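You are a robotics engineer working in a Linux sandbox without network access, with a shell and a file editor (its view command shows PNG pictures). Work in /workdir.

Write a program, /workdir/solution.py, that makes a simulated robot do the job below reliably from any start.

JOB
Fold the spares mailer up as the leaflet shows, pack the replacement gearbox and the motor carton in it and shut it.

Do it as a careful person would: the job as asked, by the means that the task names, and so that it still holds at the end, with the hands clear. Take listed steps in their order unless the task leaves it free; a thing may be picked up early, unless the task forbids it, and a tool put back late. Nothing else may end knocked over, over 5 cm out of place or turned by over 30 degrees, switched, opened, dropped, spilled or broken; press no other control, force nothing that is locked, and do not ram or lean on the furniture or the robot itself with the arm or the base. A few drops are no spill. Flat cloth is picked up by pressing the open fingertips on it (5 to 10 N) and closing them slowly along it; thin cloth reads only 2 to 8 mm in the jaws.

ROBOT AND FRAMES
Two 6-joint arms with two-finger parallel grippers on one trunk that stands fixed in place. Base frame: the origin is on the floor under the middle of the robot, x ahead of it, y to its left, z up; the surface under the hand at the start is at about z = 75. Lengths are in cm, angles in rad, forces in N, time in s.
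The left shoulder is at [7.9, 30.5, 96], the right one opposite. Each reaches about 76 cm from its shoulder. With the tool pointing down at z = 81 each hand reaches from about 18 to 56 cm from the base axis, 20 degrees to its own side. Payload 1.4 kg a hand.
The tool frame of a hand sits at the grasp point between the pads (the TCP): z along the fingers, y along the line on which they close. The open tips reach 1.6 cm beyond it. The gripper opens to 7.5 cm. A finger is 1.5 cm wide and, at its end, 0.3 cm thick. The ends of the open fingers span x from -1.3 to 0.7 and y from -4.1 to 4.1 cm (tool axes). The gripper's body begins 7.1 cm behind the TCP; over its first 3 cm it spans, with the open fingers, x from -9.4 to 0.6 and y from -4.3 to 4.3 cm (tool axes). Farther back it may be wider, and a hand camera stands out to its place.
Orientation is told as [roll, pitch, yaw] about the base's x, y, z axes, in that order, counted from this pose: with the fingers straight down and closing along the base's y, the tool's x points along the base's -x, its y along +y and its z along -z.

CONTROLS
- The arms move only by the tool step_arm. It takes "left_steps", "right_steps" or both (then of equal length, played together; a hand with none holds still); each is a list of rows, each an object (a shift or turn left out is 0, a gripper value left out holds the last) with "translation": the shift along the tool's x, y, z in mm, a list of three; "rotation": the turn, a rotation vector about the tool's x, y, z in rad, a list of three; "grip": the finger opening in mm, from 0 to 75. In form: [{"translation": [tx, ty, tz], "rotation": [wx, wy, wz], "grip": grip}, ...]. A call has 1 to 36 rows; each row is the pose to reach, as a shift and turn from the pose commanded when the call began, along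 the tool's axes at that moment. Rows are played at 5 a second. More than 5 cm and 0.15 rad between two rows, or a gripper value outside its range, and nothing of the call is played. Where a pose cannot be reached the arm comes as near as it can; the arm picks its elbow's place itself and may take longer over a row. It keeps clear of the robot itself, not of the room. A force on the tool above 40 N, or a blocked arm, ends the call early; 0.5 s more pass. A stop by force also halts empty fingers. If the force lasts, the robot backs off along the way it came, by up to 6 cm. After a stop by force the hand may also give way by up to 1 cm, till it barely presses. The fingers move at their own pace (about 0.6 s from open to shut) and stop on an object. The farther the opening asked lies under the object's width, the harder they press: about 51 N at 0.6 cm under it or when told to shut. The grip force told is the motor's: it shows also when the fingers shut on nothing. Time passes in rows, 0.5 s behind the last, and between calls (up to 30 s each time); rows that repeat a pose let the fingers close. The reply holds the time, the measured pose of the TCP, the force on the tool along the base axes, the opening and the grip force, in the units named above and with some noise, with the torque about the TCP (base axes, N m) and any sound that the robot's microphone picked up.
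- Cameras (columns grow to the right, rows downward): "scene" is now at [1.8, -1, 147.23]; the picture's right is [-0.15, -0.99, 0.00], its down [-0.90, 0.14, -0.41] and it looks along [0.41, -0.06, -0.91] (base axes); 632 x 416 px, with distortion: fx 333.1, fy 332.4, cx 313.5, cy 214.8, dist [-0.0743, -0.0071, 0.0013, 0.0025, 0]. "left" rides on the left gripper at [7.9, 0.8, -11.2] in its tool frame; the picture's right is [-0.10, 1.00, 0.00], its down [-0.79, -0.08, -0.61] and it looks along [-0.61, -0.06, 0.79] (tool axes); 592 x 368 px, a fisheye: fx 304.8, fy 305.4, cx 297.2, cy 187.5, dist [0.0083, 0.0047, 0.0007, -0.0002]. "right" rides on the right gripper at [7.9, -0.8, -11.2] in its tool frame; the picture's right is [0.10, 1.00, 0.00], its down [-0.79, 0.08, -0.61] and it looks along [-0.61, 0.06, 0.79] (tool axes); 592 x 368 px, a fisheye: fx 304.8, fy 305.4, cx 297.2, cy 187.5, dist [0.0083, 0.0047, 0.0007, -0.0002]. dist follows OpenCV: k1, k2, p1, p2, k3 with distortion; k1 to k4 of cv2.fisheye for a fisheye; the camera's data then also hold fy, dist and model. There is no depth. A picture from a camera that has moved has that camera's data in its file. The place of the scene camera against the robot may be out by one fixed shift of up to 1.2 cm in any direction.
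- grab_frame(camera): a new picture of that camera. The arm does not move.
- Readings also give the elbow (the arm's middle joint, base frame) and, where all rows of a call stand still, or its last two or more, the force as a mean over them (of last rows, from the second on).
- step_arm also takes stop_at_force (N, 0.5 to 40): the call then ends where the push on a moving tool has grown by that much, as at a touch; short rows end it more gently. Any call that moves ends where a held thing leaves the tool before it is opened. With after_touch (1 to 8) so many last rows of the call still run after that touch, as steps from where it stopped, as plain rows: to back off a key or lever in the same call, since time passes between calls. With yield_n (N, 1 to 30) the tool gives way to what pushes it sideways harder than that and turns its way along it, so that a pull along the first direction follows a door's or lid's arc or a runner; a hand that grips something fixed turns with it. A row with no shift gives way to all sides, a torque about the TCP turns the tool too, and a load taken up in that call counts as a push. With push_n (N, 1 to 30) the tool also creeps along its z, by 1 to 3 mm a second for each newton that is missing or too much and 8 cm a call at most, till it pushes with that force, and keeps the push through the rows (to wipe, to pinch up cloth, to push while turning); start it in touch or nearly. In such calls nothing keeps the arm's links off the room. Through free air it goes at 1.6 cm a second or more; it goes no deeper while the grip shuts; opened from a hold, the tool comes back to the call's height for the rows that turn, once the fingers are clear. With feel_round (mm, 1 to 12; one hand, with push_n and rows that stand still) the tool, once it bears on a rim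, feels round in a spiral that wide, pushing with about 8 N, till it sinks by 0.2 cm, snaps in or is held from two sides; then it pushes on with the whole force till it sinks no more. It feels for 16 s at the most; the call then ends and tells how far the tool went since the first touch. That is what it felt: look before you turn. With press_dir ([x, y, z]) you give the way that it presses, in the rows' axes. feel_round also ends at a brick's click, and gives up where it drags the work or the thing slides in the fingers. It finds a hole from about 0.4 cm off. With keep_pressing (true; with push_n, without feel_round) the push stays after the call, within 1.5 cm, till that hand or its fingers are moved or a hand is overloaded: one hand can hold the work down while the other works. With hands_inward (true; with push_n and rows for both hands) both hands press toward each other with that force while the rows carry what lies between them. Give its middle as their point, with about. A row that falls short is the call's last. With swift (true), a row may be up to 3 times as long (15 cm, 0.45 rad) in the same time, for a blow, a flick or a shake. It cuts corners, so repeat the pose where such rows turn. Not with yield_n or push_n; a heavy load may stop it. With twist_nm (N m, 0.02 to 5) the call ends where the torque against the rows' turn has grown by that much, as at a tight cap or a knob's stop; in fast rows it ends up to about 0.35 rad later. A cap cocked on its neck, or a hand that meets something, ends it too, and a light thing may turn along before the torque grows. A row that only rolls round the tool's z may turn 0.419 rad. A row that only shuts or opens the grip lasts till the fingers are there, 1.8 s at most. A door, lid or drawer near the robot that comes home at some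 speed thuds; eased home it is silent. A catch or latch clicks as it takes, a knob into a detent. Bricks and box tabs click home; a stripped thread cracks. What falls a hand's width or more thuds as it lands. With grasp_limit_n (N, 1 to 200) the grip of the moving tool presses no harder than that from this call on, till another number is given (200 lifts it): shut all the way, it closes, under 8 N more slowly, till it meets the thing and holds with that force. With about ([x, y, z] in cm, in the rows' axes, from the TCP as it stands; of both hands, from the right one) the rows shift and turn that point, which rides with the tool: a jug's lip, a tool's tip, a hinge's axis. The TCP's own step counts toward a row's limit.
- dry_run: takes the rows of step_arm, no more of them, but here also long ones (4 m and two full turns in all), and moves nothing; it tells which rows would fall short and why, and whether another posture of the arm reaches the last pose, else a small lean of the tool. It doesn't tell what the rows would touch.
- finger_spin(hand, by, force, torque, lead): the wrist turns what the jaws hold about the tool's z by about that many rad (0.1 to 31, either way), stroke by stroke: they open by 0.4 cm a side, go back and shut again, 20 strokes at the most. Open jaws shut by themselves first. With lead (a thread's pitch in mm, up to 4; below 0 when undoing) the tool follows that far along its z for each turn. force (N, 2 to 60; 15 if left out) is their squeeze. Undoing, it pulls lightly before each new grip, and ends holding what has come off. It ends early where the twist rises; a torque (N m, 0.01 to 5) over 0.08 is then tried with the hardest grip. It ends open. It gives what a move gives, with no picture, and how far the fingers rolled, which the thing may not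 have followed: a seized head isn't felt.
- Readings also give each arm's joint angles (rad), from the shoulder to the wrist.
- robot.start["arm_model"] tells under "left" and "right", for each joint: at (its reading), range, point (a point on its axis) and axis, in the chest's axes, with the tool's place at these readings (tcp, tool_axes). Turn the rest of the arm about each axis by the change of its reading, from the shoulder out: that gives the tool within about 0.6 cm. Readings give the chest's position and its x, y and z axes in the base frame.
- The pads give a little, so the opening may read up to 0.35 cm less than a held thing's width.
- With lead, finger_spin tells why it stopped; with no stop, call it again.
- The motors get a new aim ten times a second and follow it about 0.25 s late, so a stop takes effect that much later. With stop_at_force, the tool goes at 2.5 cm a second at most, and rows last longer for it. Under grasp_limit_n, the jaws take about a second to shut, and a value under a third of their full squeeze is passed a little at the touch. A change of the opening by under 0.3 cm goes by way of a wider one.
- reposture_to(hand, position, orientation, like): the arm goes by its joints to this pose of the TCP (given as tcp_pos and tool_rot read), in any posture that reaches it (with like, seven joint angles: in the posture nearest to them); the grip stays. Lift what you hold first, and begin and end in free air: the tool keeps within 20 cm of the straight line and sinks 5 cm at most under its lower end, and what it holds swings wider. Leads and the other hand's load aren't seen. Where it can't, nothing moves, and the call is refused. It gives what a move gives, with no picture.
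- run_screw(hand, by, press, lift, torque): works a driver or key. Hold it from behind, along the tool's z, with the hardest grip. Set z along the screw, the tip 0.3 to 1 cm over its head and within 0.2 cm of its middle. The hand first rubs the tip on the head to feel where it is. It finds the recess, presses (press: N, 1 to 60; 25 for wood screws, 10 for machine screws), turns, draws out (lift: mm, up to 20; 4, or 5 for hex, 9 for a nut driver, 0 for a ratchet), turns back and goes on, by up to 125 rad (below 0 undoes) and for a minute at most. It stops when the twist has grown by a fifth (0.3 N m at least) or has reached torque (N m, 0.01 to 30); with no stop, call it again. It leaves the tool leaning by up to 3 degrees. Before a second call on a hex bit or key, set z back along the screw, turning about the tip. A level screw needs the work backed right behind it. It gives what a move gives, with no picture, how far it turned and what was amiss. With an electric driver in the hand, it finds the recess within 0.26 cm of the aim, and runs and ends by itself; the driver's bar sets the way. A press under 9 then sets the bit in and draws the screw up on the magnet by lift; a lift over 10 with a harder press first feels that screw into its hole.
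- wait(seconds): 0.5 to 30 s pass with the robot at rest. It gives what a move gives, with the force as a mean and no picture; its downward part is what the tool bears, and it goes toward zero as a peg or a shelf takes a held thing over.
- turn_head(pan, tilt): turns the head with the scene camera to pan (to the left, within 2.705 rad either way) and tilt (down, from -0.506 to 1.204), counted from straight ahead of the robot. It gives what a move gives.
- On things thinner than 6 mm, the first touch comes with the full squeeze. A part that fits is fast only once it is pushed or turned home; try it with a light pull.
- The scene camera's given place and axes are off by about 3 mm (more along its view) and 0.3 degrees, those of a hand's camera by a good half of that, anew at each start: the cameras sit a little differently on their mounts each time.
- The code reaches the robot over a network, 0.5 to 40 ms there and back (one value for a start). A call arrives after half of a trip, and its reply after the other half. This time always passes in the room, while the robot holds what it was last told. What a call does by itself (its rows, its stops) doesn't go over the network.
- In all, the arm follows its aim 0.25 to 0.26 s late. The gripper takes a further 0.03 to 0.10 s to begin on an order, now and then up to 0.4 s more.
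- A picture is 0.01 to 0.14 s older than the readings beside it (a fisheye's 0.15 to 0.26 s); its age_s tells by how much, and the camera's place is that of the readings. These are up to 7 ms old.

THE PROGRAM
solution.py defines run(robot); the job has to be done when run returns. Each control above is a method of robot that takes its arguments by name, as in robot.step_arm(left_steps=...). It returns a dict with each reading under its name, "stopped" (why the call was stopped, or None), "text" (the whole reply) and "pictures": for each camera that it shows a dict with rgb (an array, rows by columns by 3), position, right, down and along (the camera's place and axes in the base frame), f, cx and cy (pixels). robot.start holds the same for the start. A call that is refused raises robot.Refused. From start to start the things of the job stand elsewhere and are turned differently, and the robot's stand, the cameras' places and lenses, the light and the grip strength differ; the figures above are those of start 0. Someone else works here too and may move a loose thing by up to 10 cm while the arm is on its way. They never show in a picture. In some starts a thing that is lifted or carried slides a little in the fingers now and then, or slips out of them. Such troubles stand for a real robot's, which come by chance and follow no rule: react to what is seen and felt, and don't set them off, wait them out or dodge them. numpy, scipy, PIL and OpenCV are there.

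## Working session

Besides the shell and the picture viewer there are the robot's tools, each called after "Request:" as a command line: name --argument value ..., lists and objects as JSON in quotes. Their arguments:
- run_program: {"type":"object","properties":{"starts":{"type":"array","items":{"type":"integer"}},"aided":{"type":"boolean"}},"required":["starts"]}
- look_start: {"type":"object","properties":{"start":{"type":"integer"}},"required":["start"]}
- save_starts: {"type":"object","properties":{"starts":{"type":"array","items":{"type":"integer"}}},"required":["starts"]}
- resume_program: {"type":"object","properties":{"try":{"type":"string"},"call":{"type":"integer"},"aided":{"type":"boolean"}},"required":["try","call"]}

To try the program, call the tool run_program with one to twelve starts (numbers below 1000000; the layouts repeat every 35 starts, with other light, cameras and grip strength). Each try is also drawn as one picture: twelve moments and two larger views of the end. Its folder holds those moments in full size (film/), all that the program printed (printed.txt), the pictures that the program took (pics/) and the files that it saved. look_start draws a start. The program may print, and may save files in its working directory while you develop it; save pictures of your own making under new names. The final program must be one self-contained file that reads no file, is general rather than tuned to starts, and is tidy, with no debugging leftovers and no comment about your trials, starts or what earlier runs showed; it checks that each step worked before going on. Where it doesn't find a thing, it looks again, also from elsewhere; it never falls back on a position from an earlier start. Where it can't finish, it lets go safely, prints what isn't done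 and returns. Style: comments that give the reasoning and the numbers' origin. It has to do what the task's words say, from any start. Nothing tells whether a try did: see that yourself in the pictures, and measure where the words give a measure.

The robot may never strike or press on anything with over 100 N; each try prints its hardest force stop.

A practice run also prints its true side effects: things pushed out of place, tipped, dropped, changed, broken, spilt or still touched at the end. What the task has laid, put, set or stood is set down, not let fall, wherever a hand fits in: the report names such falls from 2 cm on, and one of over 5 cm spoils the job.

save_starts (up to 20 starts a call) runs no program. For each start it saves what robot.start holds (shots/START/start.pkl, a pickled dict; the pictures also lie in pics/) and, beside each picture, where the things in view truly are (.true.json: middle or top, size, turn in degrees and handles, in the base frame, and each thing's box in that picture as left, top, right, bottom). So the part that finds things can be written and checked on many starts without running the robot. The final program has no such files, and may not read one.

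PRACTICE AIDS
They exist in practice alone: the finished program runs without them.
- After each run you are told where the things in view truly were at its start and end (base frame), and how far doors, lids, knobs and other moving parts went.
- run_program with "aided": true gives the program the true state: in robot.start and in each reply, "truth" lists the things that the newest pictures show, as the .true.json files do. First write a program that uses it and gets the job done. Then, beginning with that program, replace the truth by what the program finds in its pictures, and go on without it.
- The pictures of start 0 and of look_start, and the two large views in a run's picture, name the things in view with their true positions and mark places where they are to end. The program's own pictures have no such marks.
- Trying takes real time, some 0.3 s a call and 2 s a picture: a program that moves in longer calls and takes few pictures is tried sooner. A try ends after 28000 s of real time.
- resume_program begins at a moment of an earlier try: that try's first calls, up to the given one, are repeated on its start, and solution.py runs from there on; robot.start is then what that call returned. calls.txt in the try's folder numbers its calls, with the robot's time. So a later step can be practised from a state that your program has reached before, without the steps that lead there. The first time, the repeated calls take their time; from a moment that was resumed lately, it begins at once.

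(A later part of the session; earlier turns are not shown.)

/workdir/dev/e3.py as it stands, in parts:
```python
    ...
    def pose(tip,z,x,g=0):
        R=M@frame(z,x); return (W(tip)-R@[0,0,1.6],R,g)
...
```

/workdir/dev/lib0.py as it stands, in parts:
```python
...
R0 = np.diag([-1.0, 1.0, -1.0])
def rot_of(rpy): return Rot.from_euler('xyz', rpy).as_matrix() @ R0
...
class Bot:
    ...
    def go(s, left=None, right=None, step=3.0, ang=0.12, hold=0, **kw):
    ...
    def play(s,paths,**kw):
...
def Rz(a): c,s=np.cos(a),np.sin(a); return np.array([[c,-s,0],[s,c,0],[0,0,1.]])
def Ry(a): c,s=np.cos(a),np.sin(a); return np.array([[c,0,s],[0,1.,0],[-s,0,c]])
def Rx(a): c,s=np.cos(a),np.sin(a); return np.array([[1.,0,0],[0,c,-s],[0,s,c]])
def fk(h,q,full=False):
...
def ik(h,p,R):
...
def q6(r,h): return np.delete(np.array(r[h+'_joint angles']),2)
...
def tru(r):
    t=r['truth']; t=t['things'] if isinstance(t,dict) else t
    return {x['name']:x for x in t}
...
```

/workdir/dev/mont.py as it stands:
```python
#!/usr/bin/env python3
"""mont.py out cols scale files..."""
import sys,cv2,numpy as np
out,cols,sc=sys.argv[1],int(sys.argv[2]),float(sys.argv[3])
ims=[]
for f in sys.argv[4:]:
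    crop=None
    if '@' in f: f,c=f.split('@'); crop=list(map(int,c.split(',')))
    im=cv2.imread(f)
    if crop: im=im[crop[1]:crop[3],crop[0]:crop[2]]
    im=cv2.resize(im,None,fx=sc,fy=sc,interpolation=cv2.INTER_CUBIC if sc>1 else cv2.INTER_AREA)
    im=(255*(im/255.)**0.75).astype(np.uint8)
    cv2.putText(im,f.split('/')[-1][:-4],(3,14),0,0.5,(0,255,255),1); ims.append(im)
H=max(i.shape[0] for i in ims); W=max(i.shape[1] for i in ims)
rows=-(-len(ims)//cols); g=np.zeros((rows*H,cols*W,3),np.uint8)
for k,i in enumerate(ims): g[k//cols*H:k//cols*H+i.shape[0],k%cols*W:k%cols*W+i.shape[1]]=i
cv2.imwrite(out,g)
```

Request:
run_program --starts '[24]' --aided true

```text
start 24: the program ran to its end; ended at 31 s after 23 calls; force stops 0; side effects: spares box is still touched; picture: runs/006_start24/film.png
truly, at the start (base frame, cm): spares mailer middle [37.6, -1.3, 75.1], turned -107.0 degrees; replacement gearbox middle [55.8, 15.9, 76.0], turned 77.0 degrees; spares mailer inside top [38.0, -1.4, 75.3], turned -107.0 degrees; motor carton middle [53.0, -25.1, 76.0], turned 6.0 degrees; spares mailer right inner wall middle [32.2, -18.7, 75.1], turned to -0.0 degrees (shut 90.0, open 0.0); spares mailer left inner wall middle [43.0, 16.2, 75.1], turned to -0.0 degrees (shut 90.0, open 0.0); clipboard middle [45.5, 71.0, 75.9], turned -84.0 degrees; spares mailer left front ear middle [33.6, 11.0, 75.1], turned to -0.0 degrees (shut 90.0, open 0.0); spares mailer right wall top middle [33.2, -15.7, 75.1], turned to -0.0 degrees (shut 90.0, open 0.0); spares mailer left wall top middle [42.1, 13.1, 75.1], turned to -0.0 degrees (shut 90.0, open 0.0); packing box middle [-7.0, 63.0, 79.0], turned 3.0 degrees; spares mailer left outer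 wall middle [41.1, 10.0, 75.1], turned to -0.0 degrees (shut 90.0, open 0.0); spares mailer right outer wall middle [34.1, -12.6, 75.1], turned to -0.0 degrees (shut 90.0, open 0.0); packing box lid middle [-7.5, 72.0, 89.0], turned to 105.0 degrees (shut 0.0, open 120.0); spares mailer right back ear middle [41.6, -13.5, 75.1], turned to 0.0 degrees (shut 90.0, open 0.0)
truly, at the end (base frame, cm): spares mailer middle [37.6, -1.3, 75.1], turned -107.0 degrees; replacement gearbox middle [55.8, 15.9, 76.0], turned 77.0 degrees; spares mailer inside top [38.0, -1.5, 75.3], turned -107.0 degrees; motor carton middle [53.0, -25.1, 76.0], turned 6.0 degrees; spares mailer right inner wall middle [32.2, -18.8, 75.2], turned to -0.0 degrees (shut 90.0, open 0.0); spares mailer right wall top middle [33.2, -15.8, 75.2], turned to -0.0 degrees (shut 90.0, open 0.0); spares mailer left outer wall middle [41.1, 9.9, 75.1], turned to 0.0 degrees (shut 90.0, open 0.0); spares mailer right outer wall middle [34.2, -12.6, 75.1], turned to 0.0 degrees (shut 90.0, open 0.0); spares mailer left back ear middle [47.8, 6.5, 75.1], turned to 0.0 degrees (shut 90.0, open 0.0); spares mailer left front ear middle [33.6, 10.9, 75.2], turned to 0.0 degrees (shut 90.0, open 0.0); spares mailer left wall top middle [42.1, 13.1, 75.2], turned to -0.0 degrees (shut 90.0, open 0.0); spares mailer back wall middle [44.9, -3.6, 75.1], turned to 0.0 degrees (shut 90.0, open 0.0); spares mailer front wall middle [30.4, 0.9, 75.2], turned to 0.0 degrees (shut 90.0, open 0.0); spares mailer right back ear middle [41.6, -13.6, 75.2], turned to 0.0 degrees (shut 90.0, open 0.0); spares mailer right front ear middle [27.4, -9.2, 75.2], turned to -0.0 degrees (shut 90.0, open 0.0); spares mailer left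 inner wall middle [43.0, 16.1, 75.2], turned to -0.0 degrees (shut 90.0, open 0.0)
truly, parts that move: spares mailer right inner wall turns from 90 (shut) to 0 (open) degrees: -0 at the start, -0 to -0 on the way, -0 at the end; spares mailer left inner wall turns from 90 (shut) to 0 (open) degrees: -0 at the start, -0 to -0 on the way, -0 at the end; spares mailer left front ear turns from 90 (shut) to 0 (open) degrees: -0 at the start, -0 to -0 on the way, 0 at the end; spares mailer right wall top turns from 90 (shut) to 0 (open) degrees: -0 at the start, -0 to -0 on the way, -0 at the end; spares mailer left wall top turns from 90 (shut) to 0 (open) degrees: -0 at the start, -0 to -0 on the way, -0 at the end; spares mailer left outer wall turns from 90 (shut) to 0 (open) degrees: -0 at the start, -0 to -0 on the way, 0 at the end; spares mailer right outer wall turns from 90 (shut) to 0 (open) degrees: -0 at the start, -0 to -0 on the way, 0 at the end; packing box lid turns from 0 (shut) to 120 (open) degrees: 105 at the start, 105 to 105 on the way, 105 at the end
```

```bash
cd /workdir; D=$(ls -d runs/*|tail -1); ls $D; cat $D/log.txt;  dev/mont.py tmp/m.png 3 0.8 $(ls $D/pics/*.png | tail -n +4|head -9)
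```

```text
calls.txt
film
film.png
log.txt
pics
printed.txt
solution.py
down t=5.6 tip=[22.57  3.16  0.21] F=[ 0.7 -2.   3.4] | M[37.6, -1.3, 75.1] -107.0 tilt0  rt=6 []
downL t=5.6 tip=[-5.    0.17  0.28] F=[-3.9  1.1  9.9] | M[37.6, -1.3, 75.1] -107.0 tilt0  rt=6 []
butt t=7.1 tip=[20.86  3.09  0.15] F=[ 4.1 -1.8  2.4] | M[37.6, -1.3, 75.1] -107.0 tilt0  rt=9 []
5 t=8.2 tip=[20.61  2.94  0.73] F=[ 0.  -0.8 -1.2] | M[37.6, -1.3, 75.1] -107.0 tilt0  rt=11 []
10 t=9.4 tip=[20.46  2.94  1.67] F=[-0.4 -0.5 -1. ] | M[37.6, -1.3, 75.1] -107.0 tilt0  rt=12 []
20 t=10.5 tip=[19.98  2.94  3.6 ] F=[ 1.   1.5 -3.8] | M[37.6, -1.3, 75.1] -107.0 tilt0  rt=14 []
35 t=11.9 tip=[18.48  2.9   6.3 ] F=[ 2.3 -0.2 -1.6] | M[37.6, -1.3, 75.1] -107.0 tilt0  rt=18 []
under t=13.2 tip=[16.18  2.8   5.54] F=[ 2.8 -0.8  2.4] | M[37.6, -1.3, 75.1] -107.0 tilt0  rt=20 []
under2 t=15.1 tip=[13.93  3.18  4.24] F=[-0.1  1.1  2.3] | M[37.6, -1.3, 75.1] -107.0 tilt0  rt=23 []
back t=16.7 tip=[17.89  3.25  1.64] F=[-0.2 -0.9  1.9] | M[37.6, -1.3, 75.1] -107.0 tilt0  rt=28 []
in 11 t=18.4 tip=[11.03  0.92  3.9 ] F=[ 0.   0.  -3.5] | M[37.6, -1.3, 75.1] -107.0 tilt0  rt=31 []
back t=19.9 tip=[16.85  1.21  2.63] F=[-0.9 -2.2  0.4] | M[37.6, -1.3, 75.1] -107.0 tilt0  rt=33 []
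in 9.3 t=21.6 tip=[9.51 0.74 4.06] F=[ 1.1 -0.1 -2.5] | M[37.6, -1.3, 75.1] -107.0 tilt0  rt=36 []
back t=23.4 tip=[16.89  1.18  2.52] F=[-0.3  0.   0.3] | M[37.6, -1.3, 75.1] -107.0 tilt0  rt=39 []
in 7 t=25.3 tip=[7.05 1.04 4.03] F=[ 2.3 -3.1  2.9] | M[37.6, -1.3, 75.1] -107.0 tilt0  rt=42 []
back t=27.2 tip=[16.89  1.03  2.33] F=[-0.7  1.8 -2.3] | M[37.6, -1.3, 75.1] -107.0 tilt0  rt=44 []
wait t=30.8 tip=[16.9   0.99  2.36] F=[-1.3  1.2 -0.4] | M[37.6, -1.3, 75.1] -107.0 tilt0  rt=50 []
```

View /workdir/tmp/m.png

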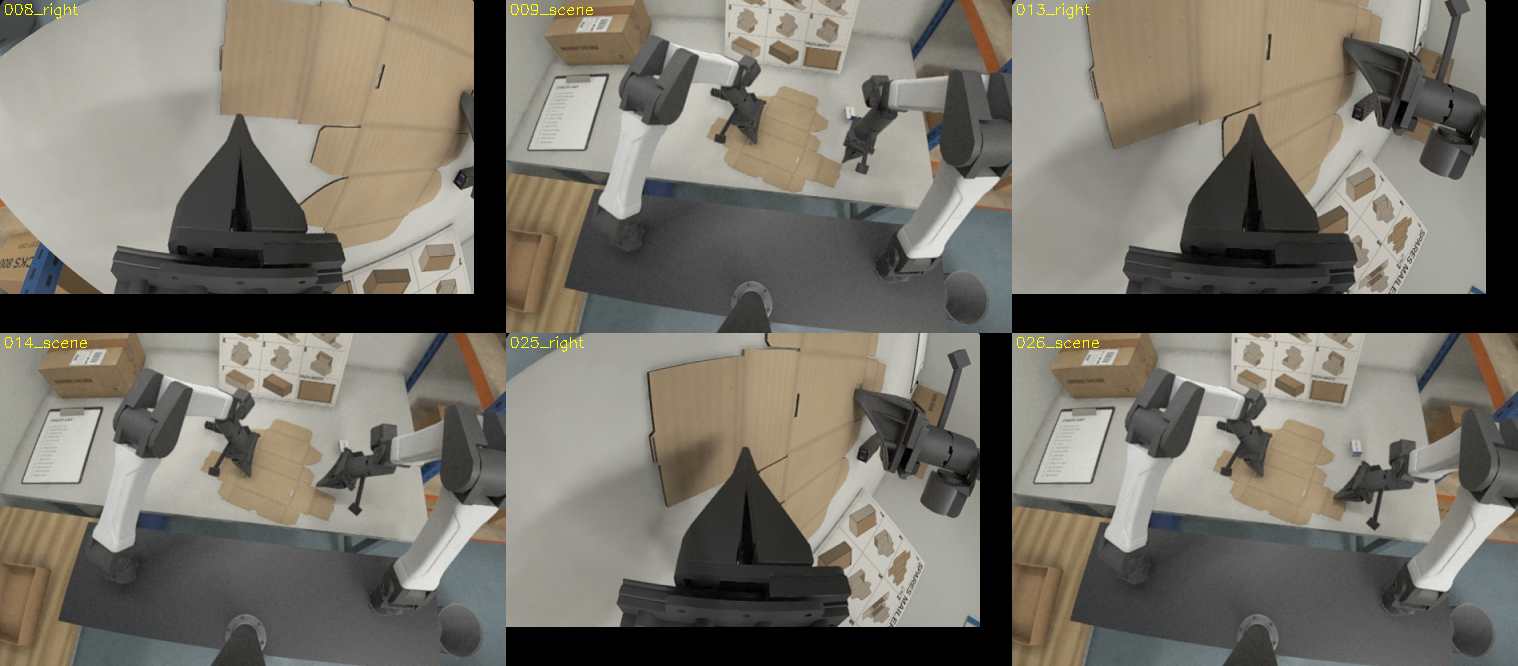

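```bash
cd /workdir && cat > dev/cam0.py <<'E'
import numpy as np, cv2, json, pickle, glob
from scipy.spatial.transform import Rotation as Rot
class Cam:
    def __init__(s,d):
        s.p=np.array(d['position'],float); A=np.column_stack([d['right'],d['down'],d['along']]); s.R=Rot.from_matrix(A).as_matrix()
        s.f=np.array([d['f'],d['fy']]); s.c=np.array([d['cx'],d['cy']]); s.k=np.array(d['dist']); s.fish=d['model']=='fisheye'; s.rgb=d.get('rgb')
    def pix(s,Q):
        x,y,z=Q[...,0],Q[...,1],Q[...,2]; k=s.k
        if s.fish:
            r=np.hypot(x,y)+1e-9; t=np.arctan2(r,z); t2=t*t
            g=t*(1+t2*(k[0]+t2*(k[1]+t2*(k[2]+t2*k[3]))))/r; u,v=x*g,y*g
        else:
            z=np.maximum(z,1e-3); x=x/z;y=y/z; r2=np.minimum(x*x+y*y,2.5); g=1+r2*(k[0]+r2*(k[1]+r2*k[4]))
            u=x*g+2*k[2]*x*y+k[3]*(r2+2*x*x); v=y*g+k[2]*(r2+2*y*y)+2*k[3]*x*y
        return np.stack([u,v],-1)*s.f+s.c
    def proj(s,P): return s.pix((np.asarray(P,float)-s.p)@s.R)
    def ray(s,uv):
        uv=np.asarray(uv,float).reshape(-1,1,2); K=np.array([[s.f[0],0,s.c[0]],[0,s.f[1],s.c[1]],[0,0,1]])
        n=(cv2.fisheye.undistortPoints(uv,K,s.k) if s.fish else cv2.undistortPoints(uv,K,s.k)).reshape(-1,2)
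        d=np.c_[n,np.ones(len(n))]; return (d/np.linalg.norm(d,axis=1)[:,None])@s.R.T
def load(path):
    d=json.load(open(path[:-4]+'.json')); d['rgb']=cv2.imread(path)[...,::-1].copy(); return Cam(d)
def shot(s):
    d=pickle.load(open(f'/workdir/shots/{s}/start.pkl','rb')); T={}
    for c in ['scene','left','right']:
        for t in json.load(open(f'/workdir/shots/{s}/pics/000_{c}.true.json'))['things']: T[t['name']]=t
    return d,T
CEN={'back wall':(0,7.6),'front wall':(0,-7.57),'left back ear':(-10.5,7.44),'left front ear':(-10.5,-7.44),'right back ear':(10.5,7.44),'right front ear':(10.5,-7.44),'left inner wall':(-18.27,0),'right inner wall':(18.27,0),'left outer wall':(-11.8,0),'right outer wall':(11.8,0),'left wall top':(-15.08,0),'right wall top':(15.08,0),'lid':(0,15.06),'tuck flap':(0,22.12),'left lid wing':(-9.82,15),'right lid wing':(9.82,15)}
def flat_pose(T):
    a=[0j]; b=[complex(*T['spares mailer']['centre'][:2])]
    for k,v in CEN.items():
        if 'spares mailer '+k in T: a.append(complex(*v)); b.append(complex(*T['spares mailer '+k]['centre'][:2]))
    a=np.array(a);b=np.array(b); r=((b-b.mean())*np.conj(a-a.mean())).sum(); r/=abs(r); t=b.mean()-r*a.mean()
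    return np.array([t.real,t.imag,np.angle(r)])
def rect(cam,pose,res=20,ext=(-23,23,-12,26),z=75.25):
    X,Y=np.meshgrid(np.arange(ext[0],ext[1],1/res),np.arange(ext[3],ext[2],-1/res)); c,s=np.cos(pose[2]),np.sin(pose[2])
    uv=cam.proj(np.stack([pose[0]+c*X-s*Y,pose[1]+s*X+c*Y,0*X+z],-1)).astype(np.float32)
    return cv2.remap(cam.rgb,uv[...,0],uv[...,1],cv2.INTER_CUBIC)
E
cat > tmp/r.py <<'E'
exec(open('dev/cam0.py').read())
ims=[]
def feat(im):
    f=im.astype(np.float32); return (f[...,0]-f[...,2])/(f.sum(-1)+30)
S=[1,3,10,24,25,22,28,34,11,14,30,31,33]
ref=None
for s in S:
    d,T=shot(s); im=rect(Cam(d['pictures']['scene']),flat_pose(T))
    if ref is None: ref=feat(rect(Cam(shot(24)[0]['pictures']['scene']),flat_pose(shot(24)[1])))
    w=np.eye(2,3,dtype=np.float32)
    for g in (41,15,5): cc,w=cv2.findTransformECC(ref,feat(im),w,cv2.MOTION_AFFINE,(3,30,1e-5),None,g)
    print(s,round(cc,2),np.round(w[:,:2].ravel(),3),np.round((w@[460,520,1]-[460,520])/20,2))
    ims.append(cv2.warpAffine(im,w,im.shape[1::-1],flags=cv2.INTER_LINEAR+cv2.WARP_INVERSE_MAP).astype(float)); ims[-1]*=150/ims[-1][400:600,300:600].mean()
m=np.median(ims,0).clip(0,255).astype(np.uint8)
cv2.imwrite('tmp/avg.png',cv2.resize(m,None,fx=1.5,fy=1.5)[...,::-1])
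E
python3 tmp/r.py
```

```text
1 0.98 [ 1.008e+00  1.000e-03 -1.000e-03  1.012e+00] [ 0.65 -1.26]
3 0.97 [ 0.996  0.007 -0.009  0.995] [0.91 0.89]
10 0.98 [ 1.006 -0.005  0.007  1.011] [ 0.91 -1.97]
24 1.0 [1. 0. 0. 1.] [ 0. -0.]
25 0.98 [1.006 0.002 0.002 1.005] [1.84 0.07]
22 0.95 [ 1.014e+00  1.000e-03 -3.000e-03  1.015e+00] [ 0.51 -0.21]
28 0.96 [ 0.995  0.013 -0.     0.992] [ 1.06 -1.05]
34 0.93 [ 1.006  0.007 -0.006  1.017] [ 0.73 -0.22]
11 0.97 [ 1.009  0.002 -0.006  1.013] [ 1.73 -1.41]
14 0.94 [1.018e+00 1.000e-03 1.000e-03 1.008e+00] [ 2.07 -0.43]
30 0.95 [ 1.009e+00  1.000e-03 -0.000e+00  1.010e+00] [ 0.37 -0.88]
31 0.91 [ 0.998  0.019 -0.003  1.015] [1.66 0.09]
33 0.95 [ 1.004 -0.002  0.002  1.012] [ 0.4  -0.68]
```

View /workdir/tmp/avg.png

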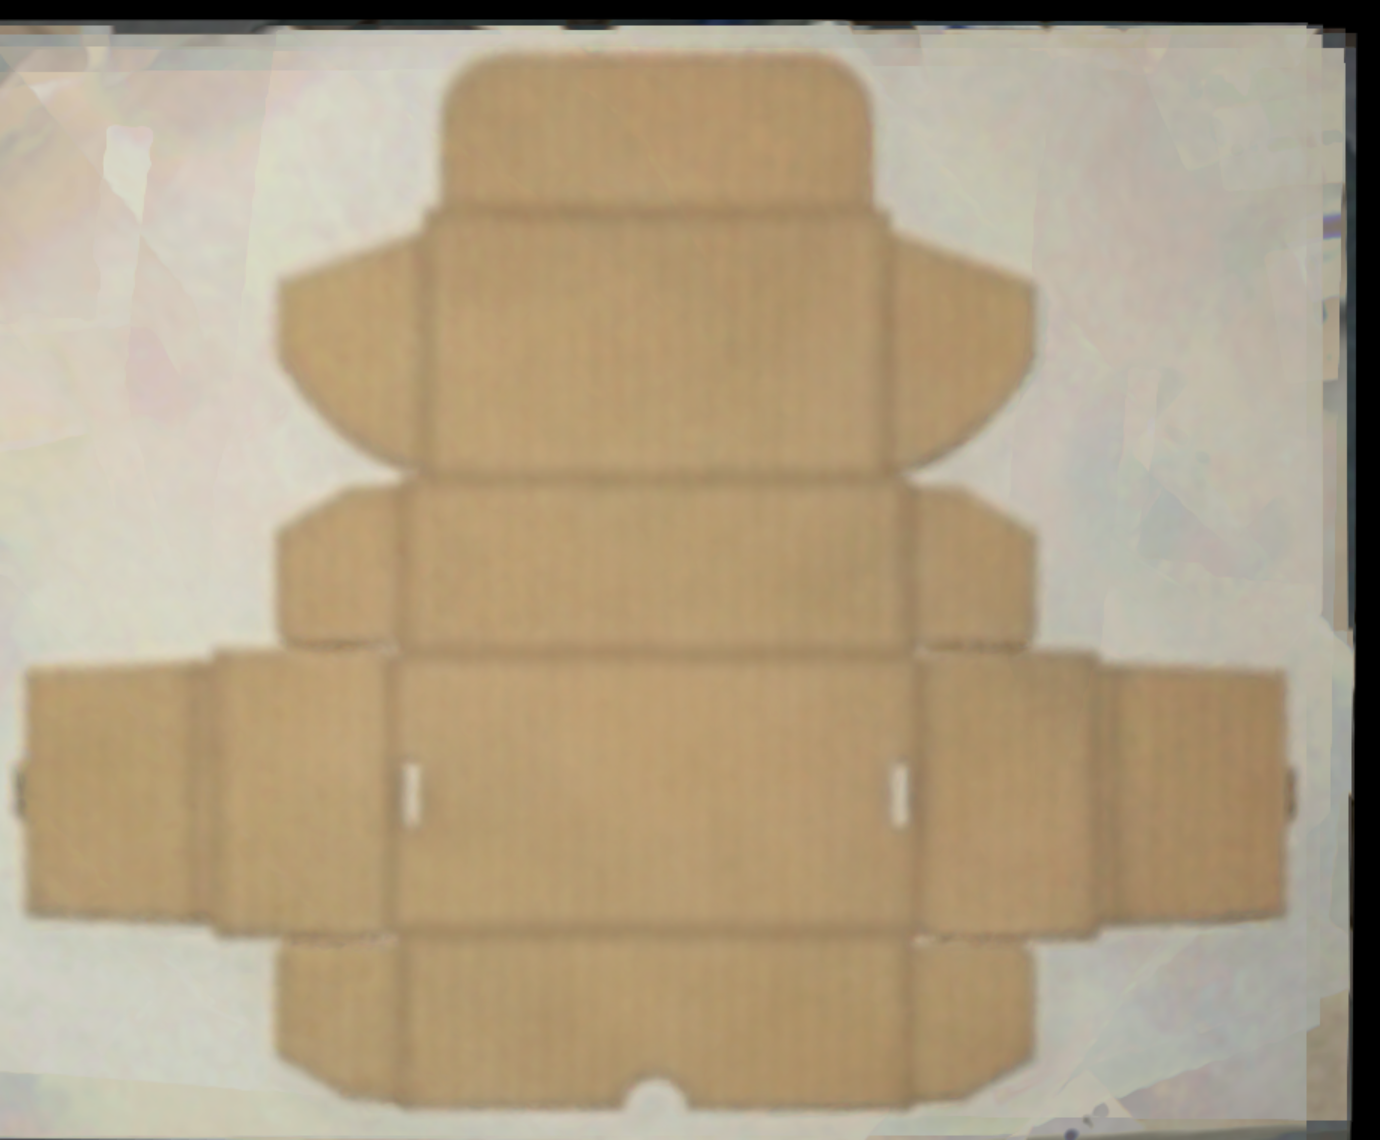

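```bash
cd /workdir && cat > dev/fit0.py <<'E'
exec(open('/workdir/dev/lib0.py').read()); exec(open('/workdir/dev/cam0.py').read())
HALF=[(1.1,-10.5),(8.49,-10.5),(8.6,-10.3),(10.3,-10.2),(12.65,-8.7),(12.65,-5.4),None,(12.9,-4.75),(14.72,-4.75),None,(14.9,-4.4),(21.05,-4.1),(21.05,-1.1),None,(21.05,1.1),(21.05,4.1),(14.9,4.4),None,(14.72,4.75),(12.9,4.75),None,(12.65,5.4),(12.65,8.7),(10.3,10.2),None,(9.5,11.25),(10.2,11.7),(11.5,12.9),(12.65,14.6),(12.65,17.1),(7.9,18.85),None,(7.25,19.7),(7.25,22.65),(7.08,23.5),(6.6,24.2),(5.9,24.68),(5.05,24.85),(0,24.85)]
def outline(step=0.4):
    P=[];N=[];I=[]
    for i,(a,b) in enumerate(zip(HALF,HALF[1:])):
        if a is None or b is None: continue
        a=np.array(a);b=np.array(b);L=np.linalg.norm(b-a);n=max(1,int(L/step));t=(b-a)/L
        for k in range(n):
            p=a+(b-a)*(k+.5)/n
            for s in (1,-1): P.append([s*p[0],p[1],0.25]);N.append([s*t[1],-t[0],0]);I.append((i,(k+.5)/n))
    return np.array(P),np.array(N),np.array(I)
OP,ON,OI=outline()
def cardness(rgb):
    f=cv2.GaussianBlur(rgb.astype(np.float32),(0,0),0.8); s=f.sum(-1); c=(f[...,0]-f[...,2])/(s+1)
    br=s>0.55*np.percentile(s,90); v=c[br]; lo,hi=np.percentile(v,[8,97])
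    for _ in range(5): m=(lo+hi)/2; lo,hi=np.median(v[v<m]),np.median(v[v>=m])
    y=(c-lo)/(hi-lo)*s; y/=np.median(y[br&(c>m)])
    dark=cv2.morphologyEx((s<0.42*np.percentile(s,90)).astype(np.uint8),cv2.MORPH_OPEN,np.ones((9,9),np.uint8))
    return y,cv2.dilate(dark,np.ones((9,9),np.uint8))
def fitcam(cam,pose,draw=None,ranges=(45,30,20,12,8,5,4,4)):
    y,dark=cardness(cam.rgb); M=Rz(pose[2]); P=OP@M.T+[pose[0],pose[1],75]; N=ON@M.T; Tn=np.cross([0,0,1],N)
    p0,Rc=cam.p.copy(),cam.R.copy(); x=np.zeros(6); H,W=y.shape
    def pr(x,P): return cam.pix((P-p0-x[:3])@(Rot.from_rotvec(x[3:]).as_matrix()@Rc))
    for rg in ranges:
        uv=pr(x,P); t=pr(x,P+0.05*Tn)-uv; t/=np.linalg.norm(t,axis=1)[:,None]; n=np.c_[t[:,1],-t[:,0]]; n*=np.sign(((pr(x,P+0.05*N)-uv)*n).sum(1))[:,None]
        d=np.arange(-rg-3,rg+3.1,0.5); S=(uv[:,None]+d[None,:,None]*n[:,None]).astype(np.float32)
        v=cv2.remap(y,S[...,0],S[...,1],cv2.INTER_LINEAR); bad=cv2.remap(dark,S[...,0],S[...,1],cv2.INTER_NEAREST,borderValue=1)>0
        g=v[:,:-6]-v[:,6:]; g[bad[:,:-6]|bad[:,6:]]=0; dd=d[3:-3]
        k=(np.minimum(g,0.8)*(1-0.4*np.abs(dd)/rg)).argmax(1); i=np.arange(len(k))
        for _ in range(4): k=np.clip(k,1,len(dd)-2); k=k+(g[i,k+1]>g[i,k])-(g[i,k-1]>g[i,k])
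        k=np.clip(k,1,len(dd)-2); a,b,c=g[i,k-1],g[i,k],g[i,k+1]; ok=(b>0.3)&(a>0)&(c>0)
        off=dd[k]+0.25*np.clip((a-c)/(a-2*b+c-1e-9),-1,1); tg=(uv+off[:,None]*n)[ok]; n=n[ok]; Q=P[ok]
        for it in range(3):
            f=lambda x:((pr(x,Q)-tg)*n).sum(1); r=f(x); J=np.stack([(f(x+1e-4*e)-r)/1e-4 for e in np.eye(6)],1)
            sg=max(0.7,rg/5); w=1/(1+(r/sg)**2)/sg**2; L=np.diag([1,1,1,100,100,100.])
            x=x-np.linalg.solve(J.T@(w[:,None]*J)+L,J.T@(w*r)+L@x)
    cam.p=p0+x[:3]; cam.R=Rot.from_rotvec(x[3:]).as_matrix()@Rc
    if draw:
        im=cv2.resize(cam.rgb[...,::-1],None,fx=2,fy=2)
        for u,o in zip(pr(x,P),ok): cv2.circle(im,(int(u[0]*2+1),int(u[1]*2+1)),1,(0,255,0) if o else (0,0,255),-1)
        cv2.imwrite(draw,im)
    return x,ok,np.median(np.abs(r)),tg
E
cat > tmp/f.py <<'E'
exec(open('dev/fit0.py').read()); np.set_printoptions(precision=2,suppress=True,linewidth=200)
d,T=shot(24); pose=flat_pose(T); M=Rz(pose[2]); print(pose[:2],np.degrees(pose[2]))
mount={}
for h in ('left','right'):
    c=Cam(d['pictures'][h]); R=rot_of(d[h+'_tool_rot']); mount[h]=(c.R.T@(d[h+'_tcp_pos']+R@[0,0,1.6]-c.p),c.R.T@R)
for f in ['004_start24/pics/003_left','004_start24/pics/005_left','005_start24/pics/002_right','005_start24/pics/003_left','005_start24/pics/013_right','005_start24/pics/014_left','006_start24/pics/008_right','006_start24/pics/013_right','006_start24/pics/025_right']:
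    c=load('runs/'+f+'.png'); h=f.split('_')[-1]; tip=lambda:M.T@(c.p+c.R@mount[h][0]-[*pose[:2],75]); t0=tip()
    x,ok,e,_=fitcam(c,pose,'tmp/f_'+f.split('/')[-1]+'.png'); print(f[-9:],ok.sum(),round(e,2),'read',t0,'true-read',tip()-t0,'rot(tool)',np.degrees((c.R@mount[h][1]).T@x[3:]))
E
python3 tmp/f.py; dev/mont.py tmp/m.png 2 0.7 tmp/f_005_left.png tmp/f_013_right.png
```

```text
[37.61 -1.28] -107.19946998953472
/003_left 193 0.17 read [ -6.64 -10.36  15.58] true-read [-0.52  0.17 -0.39] rot(tool) [-0.68  0.01 -2.48]
/005_left 205 0.19 read [-5.52 -6.53 15.5 ] true-read [-0.41  0.16 -0.36] rot(tool) [-0.62  0.1  -2.74]
002_right 192 0.12 read [24.23  0.37  3.08] true-read [-1.04  0.5   0.27] rot(tool) [-0.89  2.88  3.58]
/003_left 180 0.25 read [-4.08 -0.1   3.26] true-read [-0.55 -0.07 -0.32] rot(tool) [-0.79  0.76 -2.83]
013_right 191 0.12 read [24.14  0.12 -0.32] true-read [-1.15  0.65  0.25] rot(tool) [-1.34  2.47  3.57]
/014_left 161 0.21 read [-4.02  0.06  0.4 ] true-read [-0.52  0.01 -0.24] rot(tool) [-0.76  0.83 -2.81]
008_right 134 0.21 read [19.99  2.98  3.6 ] true-read [ 0.17  0.38 -0.39] rot(tool) [1.13 3.87 1.31]
013_right 120 0.11 read [13.92  3.22  4.28] true-read [-0.44  0.42 -0.32] rot(tool) [0.79 3.11 3.47]
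025_right 126 0.12 read [16.91  1.01  2.38] true-read [-0.67  0.52 -0.27] rot(tool) [0.15 2.9  3.47]
```

View /workdir/tmp/m.png

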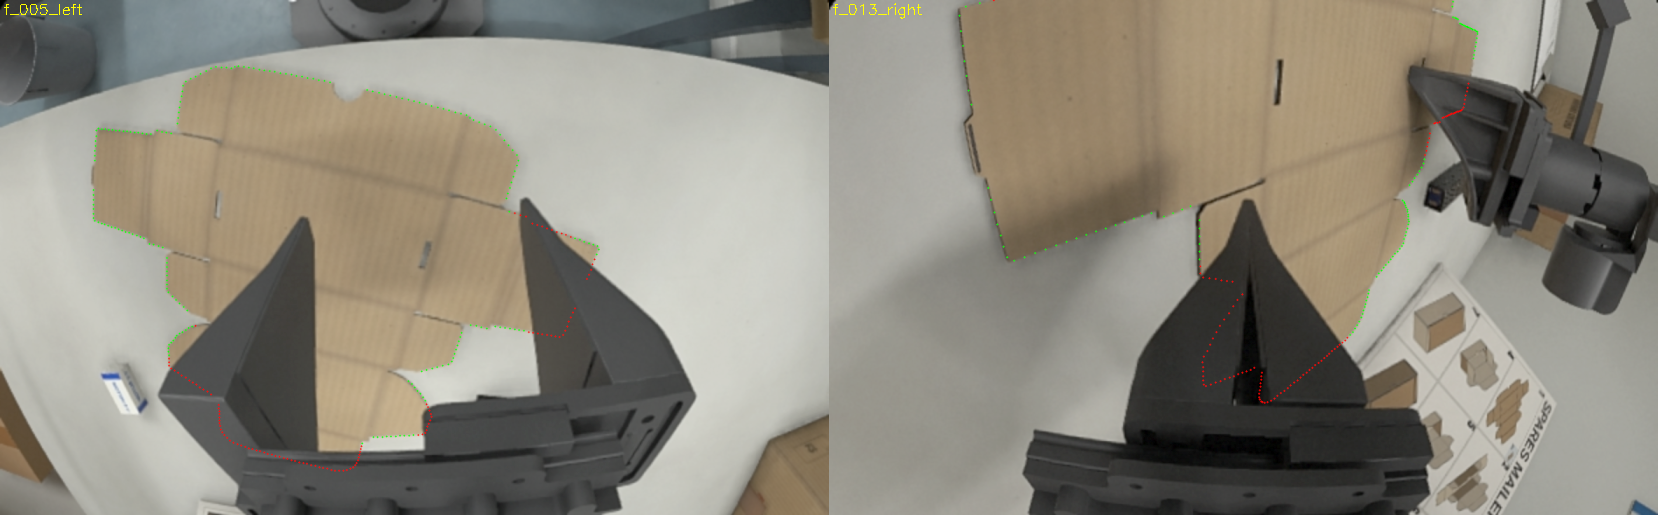

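```bash
cd /workdir && cat > dev/mk.sh <<'E'
#!/bin/bash
cd /workdir; (cat dev/lib0.py dev/cam0.py; tail -n +2 dev/fit0.py; cat "$@") > solution.py; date
E
chmod +x dev/mk.sh; cat > dev/e4.py <<'E'
def run(robot):
    b=Bot(robot); t0=time.time(); rec=[]
    T=tru(robot.start); fp=flat_pose(T); c=np.array([*fp[:2],75.]); M=Rz(fp[2])
    rng=np.random.default_rng(1)
    def snap(tag):
        for h in ('left','right'):
            r=robot.grab_frame(camera=h)
            rec.append(dict(tag=tag,h=h,pic=r['pictures'][h],r={k:v for k,v in b.last.items() if k not in('pictures','truth','text')},cmd=b.cmd[h],fp=fp))
    for k in range(9):
        P={}
        for h,s in (('left',1),('right',-1)):
            while True:
                p=np.array([rng.uniform(32,46),s*rng.uniform(11,20),rng.uniform(82,88)])
                R=Rx(-s*rng.uniform(0,0.8))@Ry(-rng.uniform(-0.1,0.5))@Rz(-s*rng.uniform(0,1.8))@R0
                if ik(h,p,R)[1]>0.15 and (p+R@[7.9,0,-11.2])[2]>84: break
            P[h]=(p,R,0)
        b.go(**P,hold=1); snap(f'p{k}')
        if k in (0,4):
            for d in ([2,0,0],[-2,0,0],[0,2,0],[0,-2,0],[0,0,2],[0,0,-2]):
                b.play({h:[(p+np.array(d)*f,R,0) for f in (.5,1,1,.66,.33,0,0)] for h,(p,R,_) in P.items()}); snap(str(d))
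    pickle.dump(rec,open('rec.pkl','wb'))
E
dev/mk.sh dev/e4.py
```

```text
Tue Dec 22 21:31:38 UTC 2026
```

Request:
run_program --starts '[24,25]' --aided true

```text
start 24: the program ran to its end; ended at 46 s after 63 calls; force stops 0; side effects: none; picture: runs/007_start24/film.png
truly, at the start (base frame, cm): spares mailer middle [37.6, -1.3, 75.1], turned -107.0 degrees; replacement gearbox middle [55.8, 15.9, 76.0], turned 77.0 degrees; spares mailer inside top [38.0, -1.4, 75.3], turned -107.0 degrees; motor carton middle [53.0, -25.1, 76.0], turned 6.0 degrees; spares mailer right inner wall middle [32.2, -18.7, 75.1], turned to -0.0 degrees (shut 90.0, open 0.0); spares mailer left inner wall middle [43.0, 16.2, 75.1], turned to -0.0 degrees (shut 90.0, open 0.0); clipboard middle [45.5, 71.0, 75.9], turned -84.0 degrees; spares mailer left front ear middle [33.6, 11.0, 75.1], turned to -0.0 degrees (shut 90.0, open 0.0); spares mailer right wall top middle [33.2, -15.7, 75.1], turned to -0.0 degrees (shut 90.0, open 0.0); spares mailer left wall top middle [42.1, 13.1, 75.1], turned to -0.0 degrees (shut 90.0, open 0.0); packing box middle [-7.0, 63.0, 79.0], turned 3.0 degrees; spares mailer left outer wall middle [41.1, 10.0, 75.1], turned to -0.0 degrees (shut 90.0, open 0.0); spares mailer right outer wall middle [34.1, -12.6, 75.1], turned to -0.0 degrees (shut 90.0, open 0.0); packing box lid middle [-7.5, 72.0, 89.0], turned to 105.0 degrees (shut 0.0, open 120.0); spares mailer right back ear middle [41.6, -13.5, 75.1], turned to 0.0 degrees (shut 90.0, open 0.0)
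truly, at the end (base frame, cm): spares mailer middle [37.6, -1.3, 75.1], turned -107.0 degrees; replacement gearbox middle [55.8, 15.9, 76.0], turned 77.0 degrees; spares mailer inside top [38.0, -1.4, 75.3], turned -107.0 degrees; motor carton middle [53.0, -25.1, 76.0], turned 6.0 degrees; spares mailer left front ear middle [33.6, 11.0, 75.1], turned to -0.0 degrees (shut 90.0, open 0.0); spares mailer right back ear middle [41.6, -13.5, 75.1], turned to 0.0 degrees (shut 90.0, open 0.0); spares mailer right lid wing middle [49.1, -15.1, 75.1], turned to 0.0 degrees (shut 90.0, open 0.0); spares mailer left wall top middle [42.1, 13.1, 75.1], turned to -0.0 degrees (shut 90.0, open 0.0); spares mailer left inner wall middle [43.0, 16.2, 75.1], turned to -0.0 degrees (shut 90.0, open 0.0); spares mailer left outer wall middle [41.1, 10.0, 75.1], turned to -0.0 degrees (shut 90.0, open 0.0); spares mailer right wall top middle [33.2, -15.7, 75.1], turned to -0.0 degrees (shut 90.0, open 0.0); spares mailer right outer wall middle [34.1, -12.6, 75.1], turned to -0.0 degrees (shut 90.0, open 0.0); spares mailer right inner wall middle [32.2, -18.7, 75.1], turned to -0.0 degrees (shut 90.0, open 0.0); spares mailer back wall middle [44.9, -3.5, 75.1], turned to -0.0 degrees (shut 90.0, open 0.0); spares mailer lid middle [52.0, -5.7, 75.1], turned to -0.0 degrees (shut 90.0, open 0.0); spares mailer front wall middle [30.4, 1.0, 75.1], turned to 0.0 degrees (shut 90.0, open 0.0)
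truly, parts that move: spares mailer right inner wall turns from 90 (shut) to 0 (open) degrees: -0 at the start, -0 to -0 on the way, -0 at the end; spares mailer left inner wall turns from 90 (shut) to 0 (open) degrees: -0 at the start, -0 to -0 on the way, -0 at the end; spares mailer left front ear turns from 90 (shut) to 0 (open) degrees: -0 at the start, -0 to -0 on the way, -0 at the end; spares mailer right wall top turns from 90 (shut) to 0 (open) degrees: -0 at the start, -0 to -0 on the way, -0 at the end; spares mailer left wall top turns from 90 (shut) to 0 (open) degrees: -0 at the start, -0 to -0 on the way, -0 at the end; spares mailer left outer wall turns from 90 (shut) to 0 (open) degrees: -0 at the start, -0 to -0 on the way, -0 at the end; spares mailer right outer wall turns from 90 (shut) to 0 (open) degrees: -0 at the start, -0 to -0 on the way, -0 at the end; packing box lid turns from 0 (shut) to 120 (open) degrees: 105 at the start, 105 to 105 on the way, 105 at the end

start 25: the program ran to its end; ended at 45 s after 63 calls; force stops 0; side effects: none; picture: runs/007_start25/film.png
truly, at the start (base frame, cm): spares mailer middle [39.4, 2.1, 75.1], turned -110.0 degrees; replacement gearbox middle [51.7, 26.4, 76.0], turned 125.0 degrees; spares mailer inside top [39.8, 2.0, 75.3], turned -110.0 degrees; motor carton middle [59.4, -18.1, 76.0], turned -113.0 degrees; spares mailer right inner wall middle [33.3, -15.1, 75.1], turned to -0.0 degrees (shut 90.0, open 0.0); spares mailer left front ear middle [35.9, 14.5, 75.1], turned to -0.0 degrees (shut 90.0, open 0.0); spares mailer left inner wall middle [45.5, 19.4, 75.1], turned to -0.0 degrees (shut 90.0, open 0.0); spares mailer right wall top middle [34.3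, -12.1, 75.1], turned to -0.0 degrees (shut 90.0, open 0.0); clipboard middle [45.5, 76.0, 75.9], turned -84.0 degrees; spares mailer left wall top middle [44.4, 16.4, 75.1], turned to -0.0 degrees (shut 90.0, open 0.0); packing box middle [-7.0, 68.0, 79.0], turned 3.0 degrees; spares mailer right outer wall middle [35.4, -9.0, 75.1], turned to -0.0 degrees (shut 90.0, open 0.0); spares mailer left outer wall middle [43.3, 13.3, 75.1], turned to -0.0 degrees (shut 90.0, open 0.0); spares mailer right back ear middle [42.9, -10.2, 75.1], turned to 0.0 degrees (shut 90.0, open 0.0)
truly, at the end (base frame, cm): spares mailer middle [39.4, 2.1, 75.1], turned -110.0 degrees; replacement gearbox middle [51.7, 26.4, 76.0], turned 125.0 degrees; spares mailer inside top [39.8, 2.0, 75.3], turned -110.0 degrees; motor carton middle [59.4, -18.1, 76.0], turned -113.0 degrees; spares mailer left front ear middle [35.9, 14.5, 75.1], turned to -0.0 degrees (shut 90.0, open 0.0); spares mailer right back ear middle [42.9, -10.2, 75.1], turned to 0.0 degrees (shut 90.0, open 0.0); spares mailer left outer wall middle [43.3, 13.3, 75.1], turned to -0.0 degrees (shut 90.0, open 0.0); spares mailer right lid wing middle [50.2, -12.1, 75.1], turned to 0.0 degrees (shut 90.0, open 0.0); spares mailer left wall top middle [44.4, 16.4, 75.1], turned to -0.0 degrees (shut 90.0, open 0.0); spares mailer front wall middle [32.2, 4.7, 75.1], turned to 0.0 degrees (shut 90.0, open 0.0); spares mailer left inner wall middle [45.5, 19.4, 75.1], turned to -0.0 degrees (shut 90.0, open 0.0); spares mailer right wall top middle [34.3, -12.1, 75.1], turned to -0.0 degrees (shut 90.0, open 0.0); spares mailer right inner wall middle [33.3, -15.1, 75.1], turned to -0.0 degrees (shut 90.0, open 0.0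); spares mailer right outer wall middle [35.4, -9.0, 75.1], turned to -0.0 degrees (shut 90.0, open 0.0); spares mailer left back ear middle [49.9, 9.6, 75.1], turned to 0.0 degrees (shut 90.0, open 0.0); spares mailer back wall middle [46.6, -0.4, 75.1], turned to -0.0 degrees (shut 90.0, open 0.0)
truly, parts that move: spares mailer right inner wall turns from 90 (shut) to 0 (open) degrees: -0 at the start, -0 to -0 on the way, -0 at the end; spares mailer left front ear turns from 90 (shut) to 0 (open) degrees: -0 at the start, -0 to -0 on the way, -0 at the end; spares mailer left inner wall turns from 90 (shut) to 0 (open) degrees: -0 at the start, -0 to -0 on the way, -0 at the end; spares mailer right wall top turns from 90 (shut) to 0 (open) degrees: -0 at the start, -0 to -0 on the way, -0 at the end; spares mailer left wall top turns from 90 (shut) to 0 (open) degrees: -0 at the start, -0 to -0 on the way, -0 at the end; spares mailer right outer wall turns from 90 (shut) to 0 (open) degrees: -0 at the start, -0 to -0 on the way, -0 at the end; spares mailer left outer wall turns from 90 (shut) to 0 (open) degrees: -0 at the start, -0 to -0 on the way, -0 at the end; spares mailer right back ear turns from 90 (shut) to 0 (open) degrees: 0 at the start, 0 to 0 on the way, 0 at the end
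```

```bash
cd /workdir; cat > tmp/f2.py <<'E'
exec(open('dev/fit0.py').read()); np.set_printoptions(precision=2,suppress=True,linewidth=200,floatmode='fixed',sign=' ')
import sys
for D in sys.argv[1:]:
  rec=pickle.load(open(D+'/rec.pkl','rb'))
  for h in ('left','right'):
    print(D,h)
    for e in rec:
        if e['h']!=h: continue
        c=Cam(e['pic']); p0=c.p.copy(); x,ok,err,_=fitcam(c,e['fp']); q=q6(e['r'],h); p,R,P,A=fk(h,q,True)
        J=np.vstack([np.cross(A,p0-P).T,A.T]); dq=np.degrees(np.linalg.solve(J,x)); tip=p+R@[0,0,1.6]
        print(e['tag'].replace(' ','').ljust(9),'q',q[1:],'dq',dq,'tip',x[:3]+np.cross(x[3:],tip-p0))
E
python3 tmp/f2.py $(ls -d runs/*|tail -2|head -1)
```

```text
runs/007_start24 left
p0        q [ 0.45  2.00  0.54  0.82 -0.64] dq [-0.29  1.02 -1.06  0.85 -0.00  2.36] tip [ 0.05  0.06 -0.10]
[2,0,0]   q [ 0.47  1.99  0.55  0.82 -0.64] dq [-0.25  1.06 -1.14  0.94 -0.00  2.34] tip [ 0.04  0.04 -0.10]
[-2,0,0]  q [ 0.45  2.00  0.53  0.82 -0.64] dq [-0.29  1.03 -1.08  0.85 -0.00  2.34] tip [ 0.06  0.06 -0.11]
[0,2,0]   q [ 0.46  2.00  0.55  0.82 -0.64] dq [-0.32  1.08 -1.09  0.86 -0.05  2.28] tip [ 0.05  0.07 -0.12]
[0,-2,0]  q [ 0.46  2.00  0.54  0.82 -0.63] dq [-0.05  1.09 -1.14  0.87 -0.00  2.35] tip [ 0.02 -0.08 -0.12]
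[0,0,2]   q [ 0.46  1.99  0.55  0.82 -0.64] dq [-0.05  0.97 -1.02  0.83  0.01  2.38] tip [-0.01 -0.08 -0.10]
[0,0,-2]  q [ 0.46  2.00  0.54  0.82 -0.64] dq [-0.10  1.09 -1.09  0.85  0.00  2.34] tip [ 0.01 -0.04 -0.14]
p1        q [ 0.42  1.91  0.74  1.21 -0.46] dq [-0.64  1.07 -0.87  0.73  0.12  1.92] tip [ 0.05  0.27 -0.21]
p2        q [ 0.58  1.56  0.93  1.36 -1.41] dq [-0.45  0.94 -1.19  1.17  0.07  2.26] tip [-0.08  0.37 -0.16]
p3        q [ 0.14  2.27  0.48  1.71 -0.87] dq [-1.05  1.09 -0.55  0.42 -0.12  1.47] tip [ 0.09  0.49 -0.37]
p4        q [ 0.14  2.20  0.64  0.96 -1.20] dq [-0.14  1.11 -0.69  0.35  0.02  2.28] tip [-0.06  0.04 -0.26]
[2,0,0]   q [ 0.16  2.18  0.66  0.96 -1.21] dq [-0.16  1.13 -0.67  0.30  0.01  2.31] tip [-0.06  0.05 -0.27]
[-2,0,0]  q [ 0.14  2.19  0.65  0.96 -1.20] dq [-0.18  1.13 -0.70  0.38 -0.01  2.19] tip [-0.06  0.05 -0.26]
[0,2,0]   q [ 0.15  2.19  0.66  0.95 -1.21] dq [-0.46  1.08 -0.66  0.38 -0.04  2.17] tip [-0.02  0.19 -0.25]
[0,-2,0]  q [ 0.15  2.19  0.64  0.96 -1.19] dq [-0.08  1.10 -0.66  0.34  0.03  2.29] tip [-0.09  0.02 -0.27]
[0,0,2]   q [ 0.14  2.19  0.66  0.96 -1.20] dq [-0.17  1.12 -0.75  0.42  0.00  2.22] tip [-0.05  0.05 -0.24]
[0,0,-2]  q [ 0.15  2.19  0.65  0.96 -1.20] dq [-0.22  1.17 -0.70  0.39 -0.01  2.18] tip [-0.06  0.07 -0.28]
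p5        q [ 0.10  2.35  0.06  1.26  0.12] dq [-0.71  1.05 -0.47  0.68  0.07  1.67] tip [ 0.05  0.35 -0.46]
p6        q [ 0.45  1.81  0.60  1.70 -1.14] dq [-0.57  0.75 -0.67  0.85  0.02  1.96] tip [-0.08  0.46 -0.31]
p7        q [ 0.63  1.41  0.93  1.51 -0.12] dq [-0.28  0.84 -0.78  0.98  0.29  1.88] tip [-0.09  0.22 -0.25]
p8        q [ 0.06  2.43  0.19  1.13 -0.32] dq [-0.37  1.42 -0.91  0.66  0.13  2.03] tip [ 0.03  0.10 -0.34]
runs/007_start24 right
p0        q [ 0.45  1.80  0.57  1.72 -0.49] dq [-1.61  4.30 -5.03  5.19 -1.24 -0.82] tip [ 0.29 -0.77 -1.00]
[2,0,0]   q [ 0.47  1.79  0.57  1.72 -0.49] dq [-1.60  4.42 -5.07  5.16 -1.24 -0.85] tip [ 0.29 -0.76 -1.06]
[-2,0,0]  q [ 0.46  1.80  0.56  1.72 -0.48] dq [-1.33  4.44 -5.19  5.25 -1.19 -0.82] tip [ 0.26 -0.58 -1.03]
[0,2,0]   q [ 0.47  1.78  0.57  1.72 -0.48] dq [-1.36  4.48 -5.15  5.19 -1.19 -0.84] tip [ 0.26 -0.61 -1.06]
[0,-2,0]  q [ 0.46  1.80  0.56  1.71 -0.50] dq [-1.60  4.38 -5.10  5.17 -1.26 -0.86] tip [ 0.32 -0.75 -1.03]
[0,0,2]   q [ 0.46  1.78  0.58  1.71 -0.49] dq [-1.57  4.42 -5.17  5.18 -1.25 -0.84] tip [ 0.34 -0.72 -1.02]
[0,0,-2]  q [ 0.47  1.79  0.56  1.71 -0.49] dq [-1.53  4.46 -5.12  5.18 -1.25 -0.83] tip [ 0.28 -0.71 -1.07]
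p1        q [ 0.15  2.15  0.55  1.51 -1.12] dq [-1.82  4.36 -3.49  3.99 -1.02 -1.03] tip [ 0.15 -0.84 -1.14]
p2        q [ 0.17  2.25  0.19  1.16 -1.04] dq [-0.68  4.49 -4.74  5.36 -0.90 -0.58] tip [ 0.16 -0.14 -1.19]
p3        q [ 0.27  1.98  0.52  1.29 -0.85] dq [-1.07  4.33 -4.59  5.01 -0.96 -0.32] tip [ 0.11 -0.42 -0.96]
p4        q [-0.01  2.47 -0.02  1.19 -0.15] dq [-1.60  5.26 -4.00  3.59 -1.37 -0.83] tip [ 0.58 -0.42 -1.38]
[2,0,0]   q [-0.02  2.47 -0.01  1.18 -0.16] dq [-1.59  5.29 -4.05  3.59 -1.36 -0.77] tip [ 0.60 -0.40 -1.35]
[-2,0,0]  q [-0.03  2.48 -0.02  1.19 -0.15] dq [-1.28  5.22 -3.99  3.57 -1.32 -0.75] tip [ 0.49 -0.26 -1.35]
[0,2,0]   q [-0.01  2.47 -0.02  1.19 -0.15] dq [-1.31  5.26 -4.01  3.56 -1.34 -0.72] tip [ 0.50 -0.26 -1.38]
[0,-2,0]  q [-0.02  2.47 -0.02  1.19 -0.15] dq [-1.57  5.05 -4.00  3.71 -1.34 -0.74] tip [ 0.56 -0.40 -1.27]
[0,0,2]   q [-0.02  2.46 -0.01  1.19 -0.15] dq [-1.51  5.12 -3.98  3.65 -1.36 -0.77] tip [ 0.55 -0.37 -1.31]
[0,0,-2]  q [-0.02  2.47 -0.02  1.19 -0.15] dq [-1.51  5.25 -3.98  3.50 -1.37 -0.74] tip [ 0.57 -0.36 -1.36]
p5        q [ 0.29  2.05  0.68  0.81 -0.69] dq [ 0.10  4.13 -4.67  4.32 -0.91  0.90] tip [ 0.31  0.38 -0.10]
p6        q [ 0.35  1.92  0.48  1.48 -0.07] dq [-1.02  4.53 -5.32  5.40 -0.96 -0.20] tip [ 0.20 -0.38 -0.86]
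p7        q [ 0.68  1.45  0.96  1.59 -0.26] dq [-1.56  4.26 -5.61  5.22 -0.81 -0.50] tip [ 0.35 -0.79 -0.50]
p8        q [ 0.48  1.69  0.69  1.38 -0.04] dq [-0.66  4.70 -5.96  5.90 -0.73 -0.13] tip [ 0.14 -0.22 -0.67]
```

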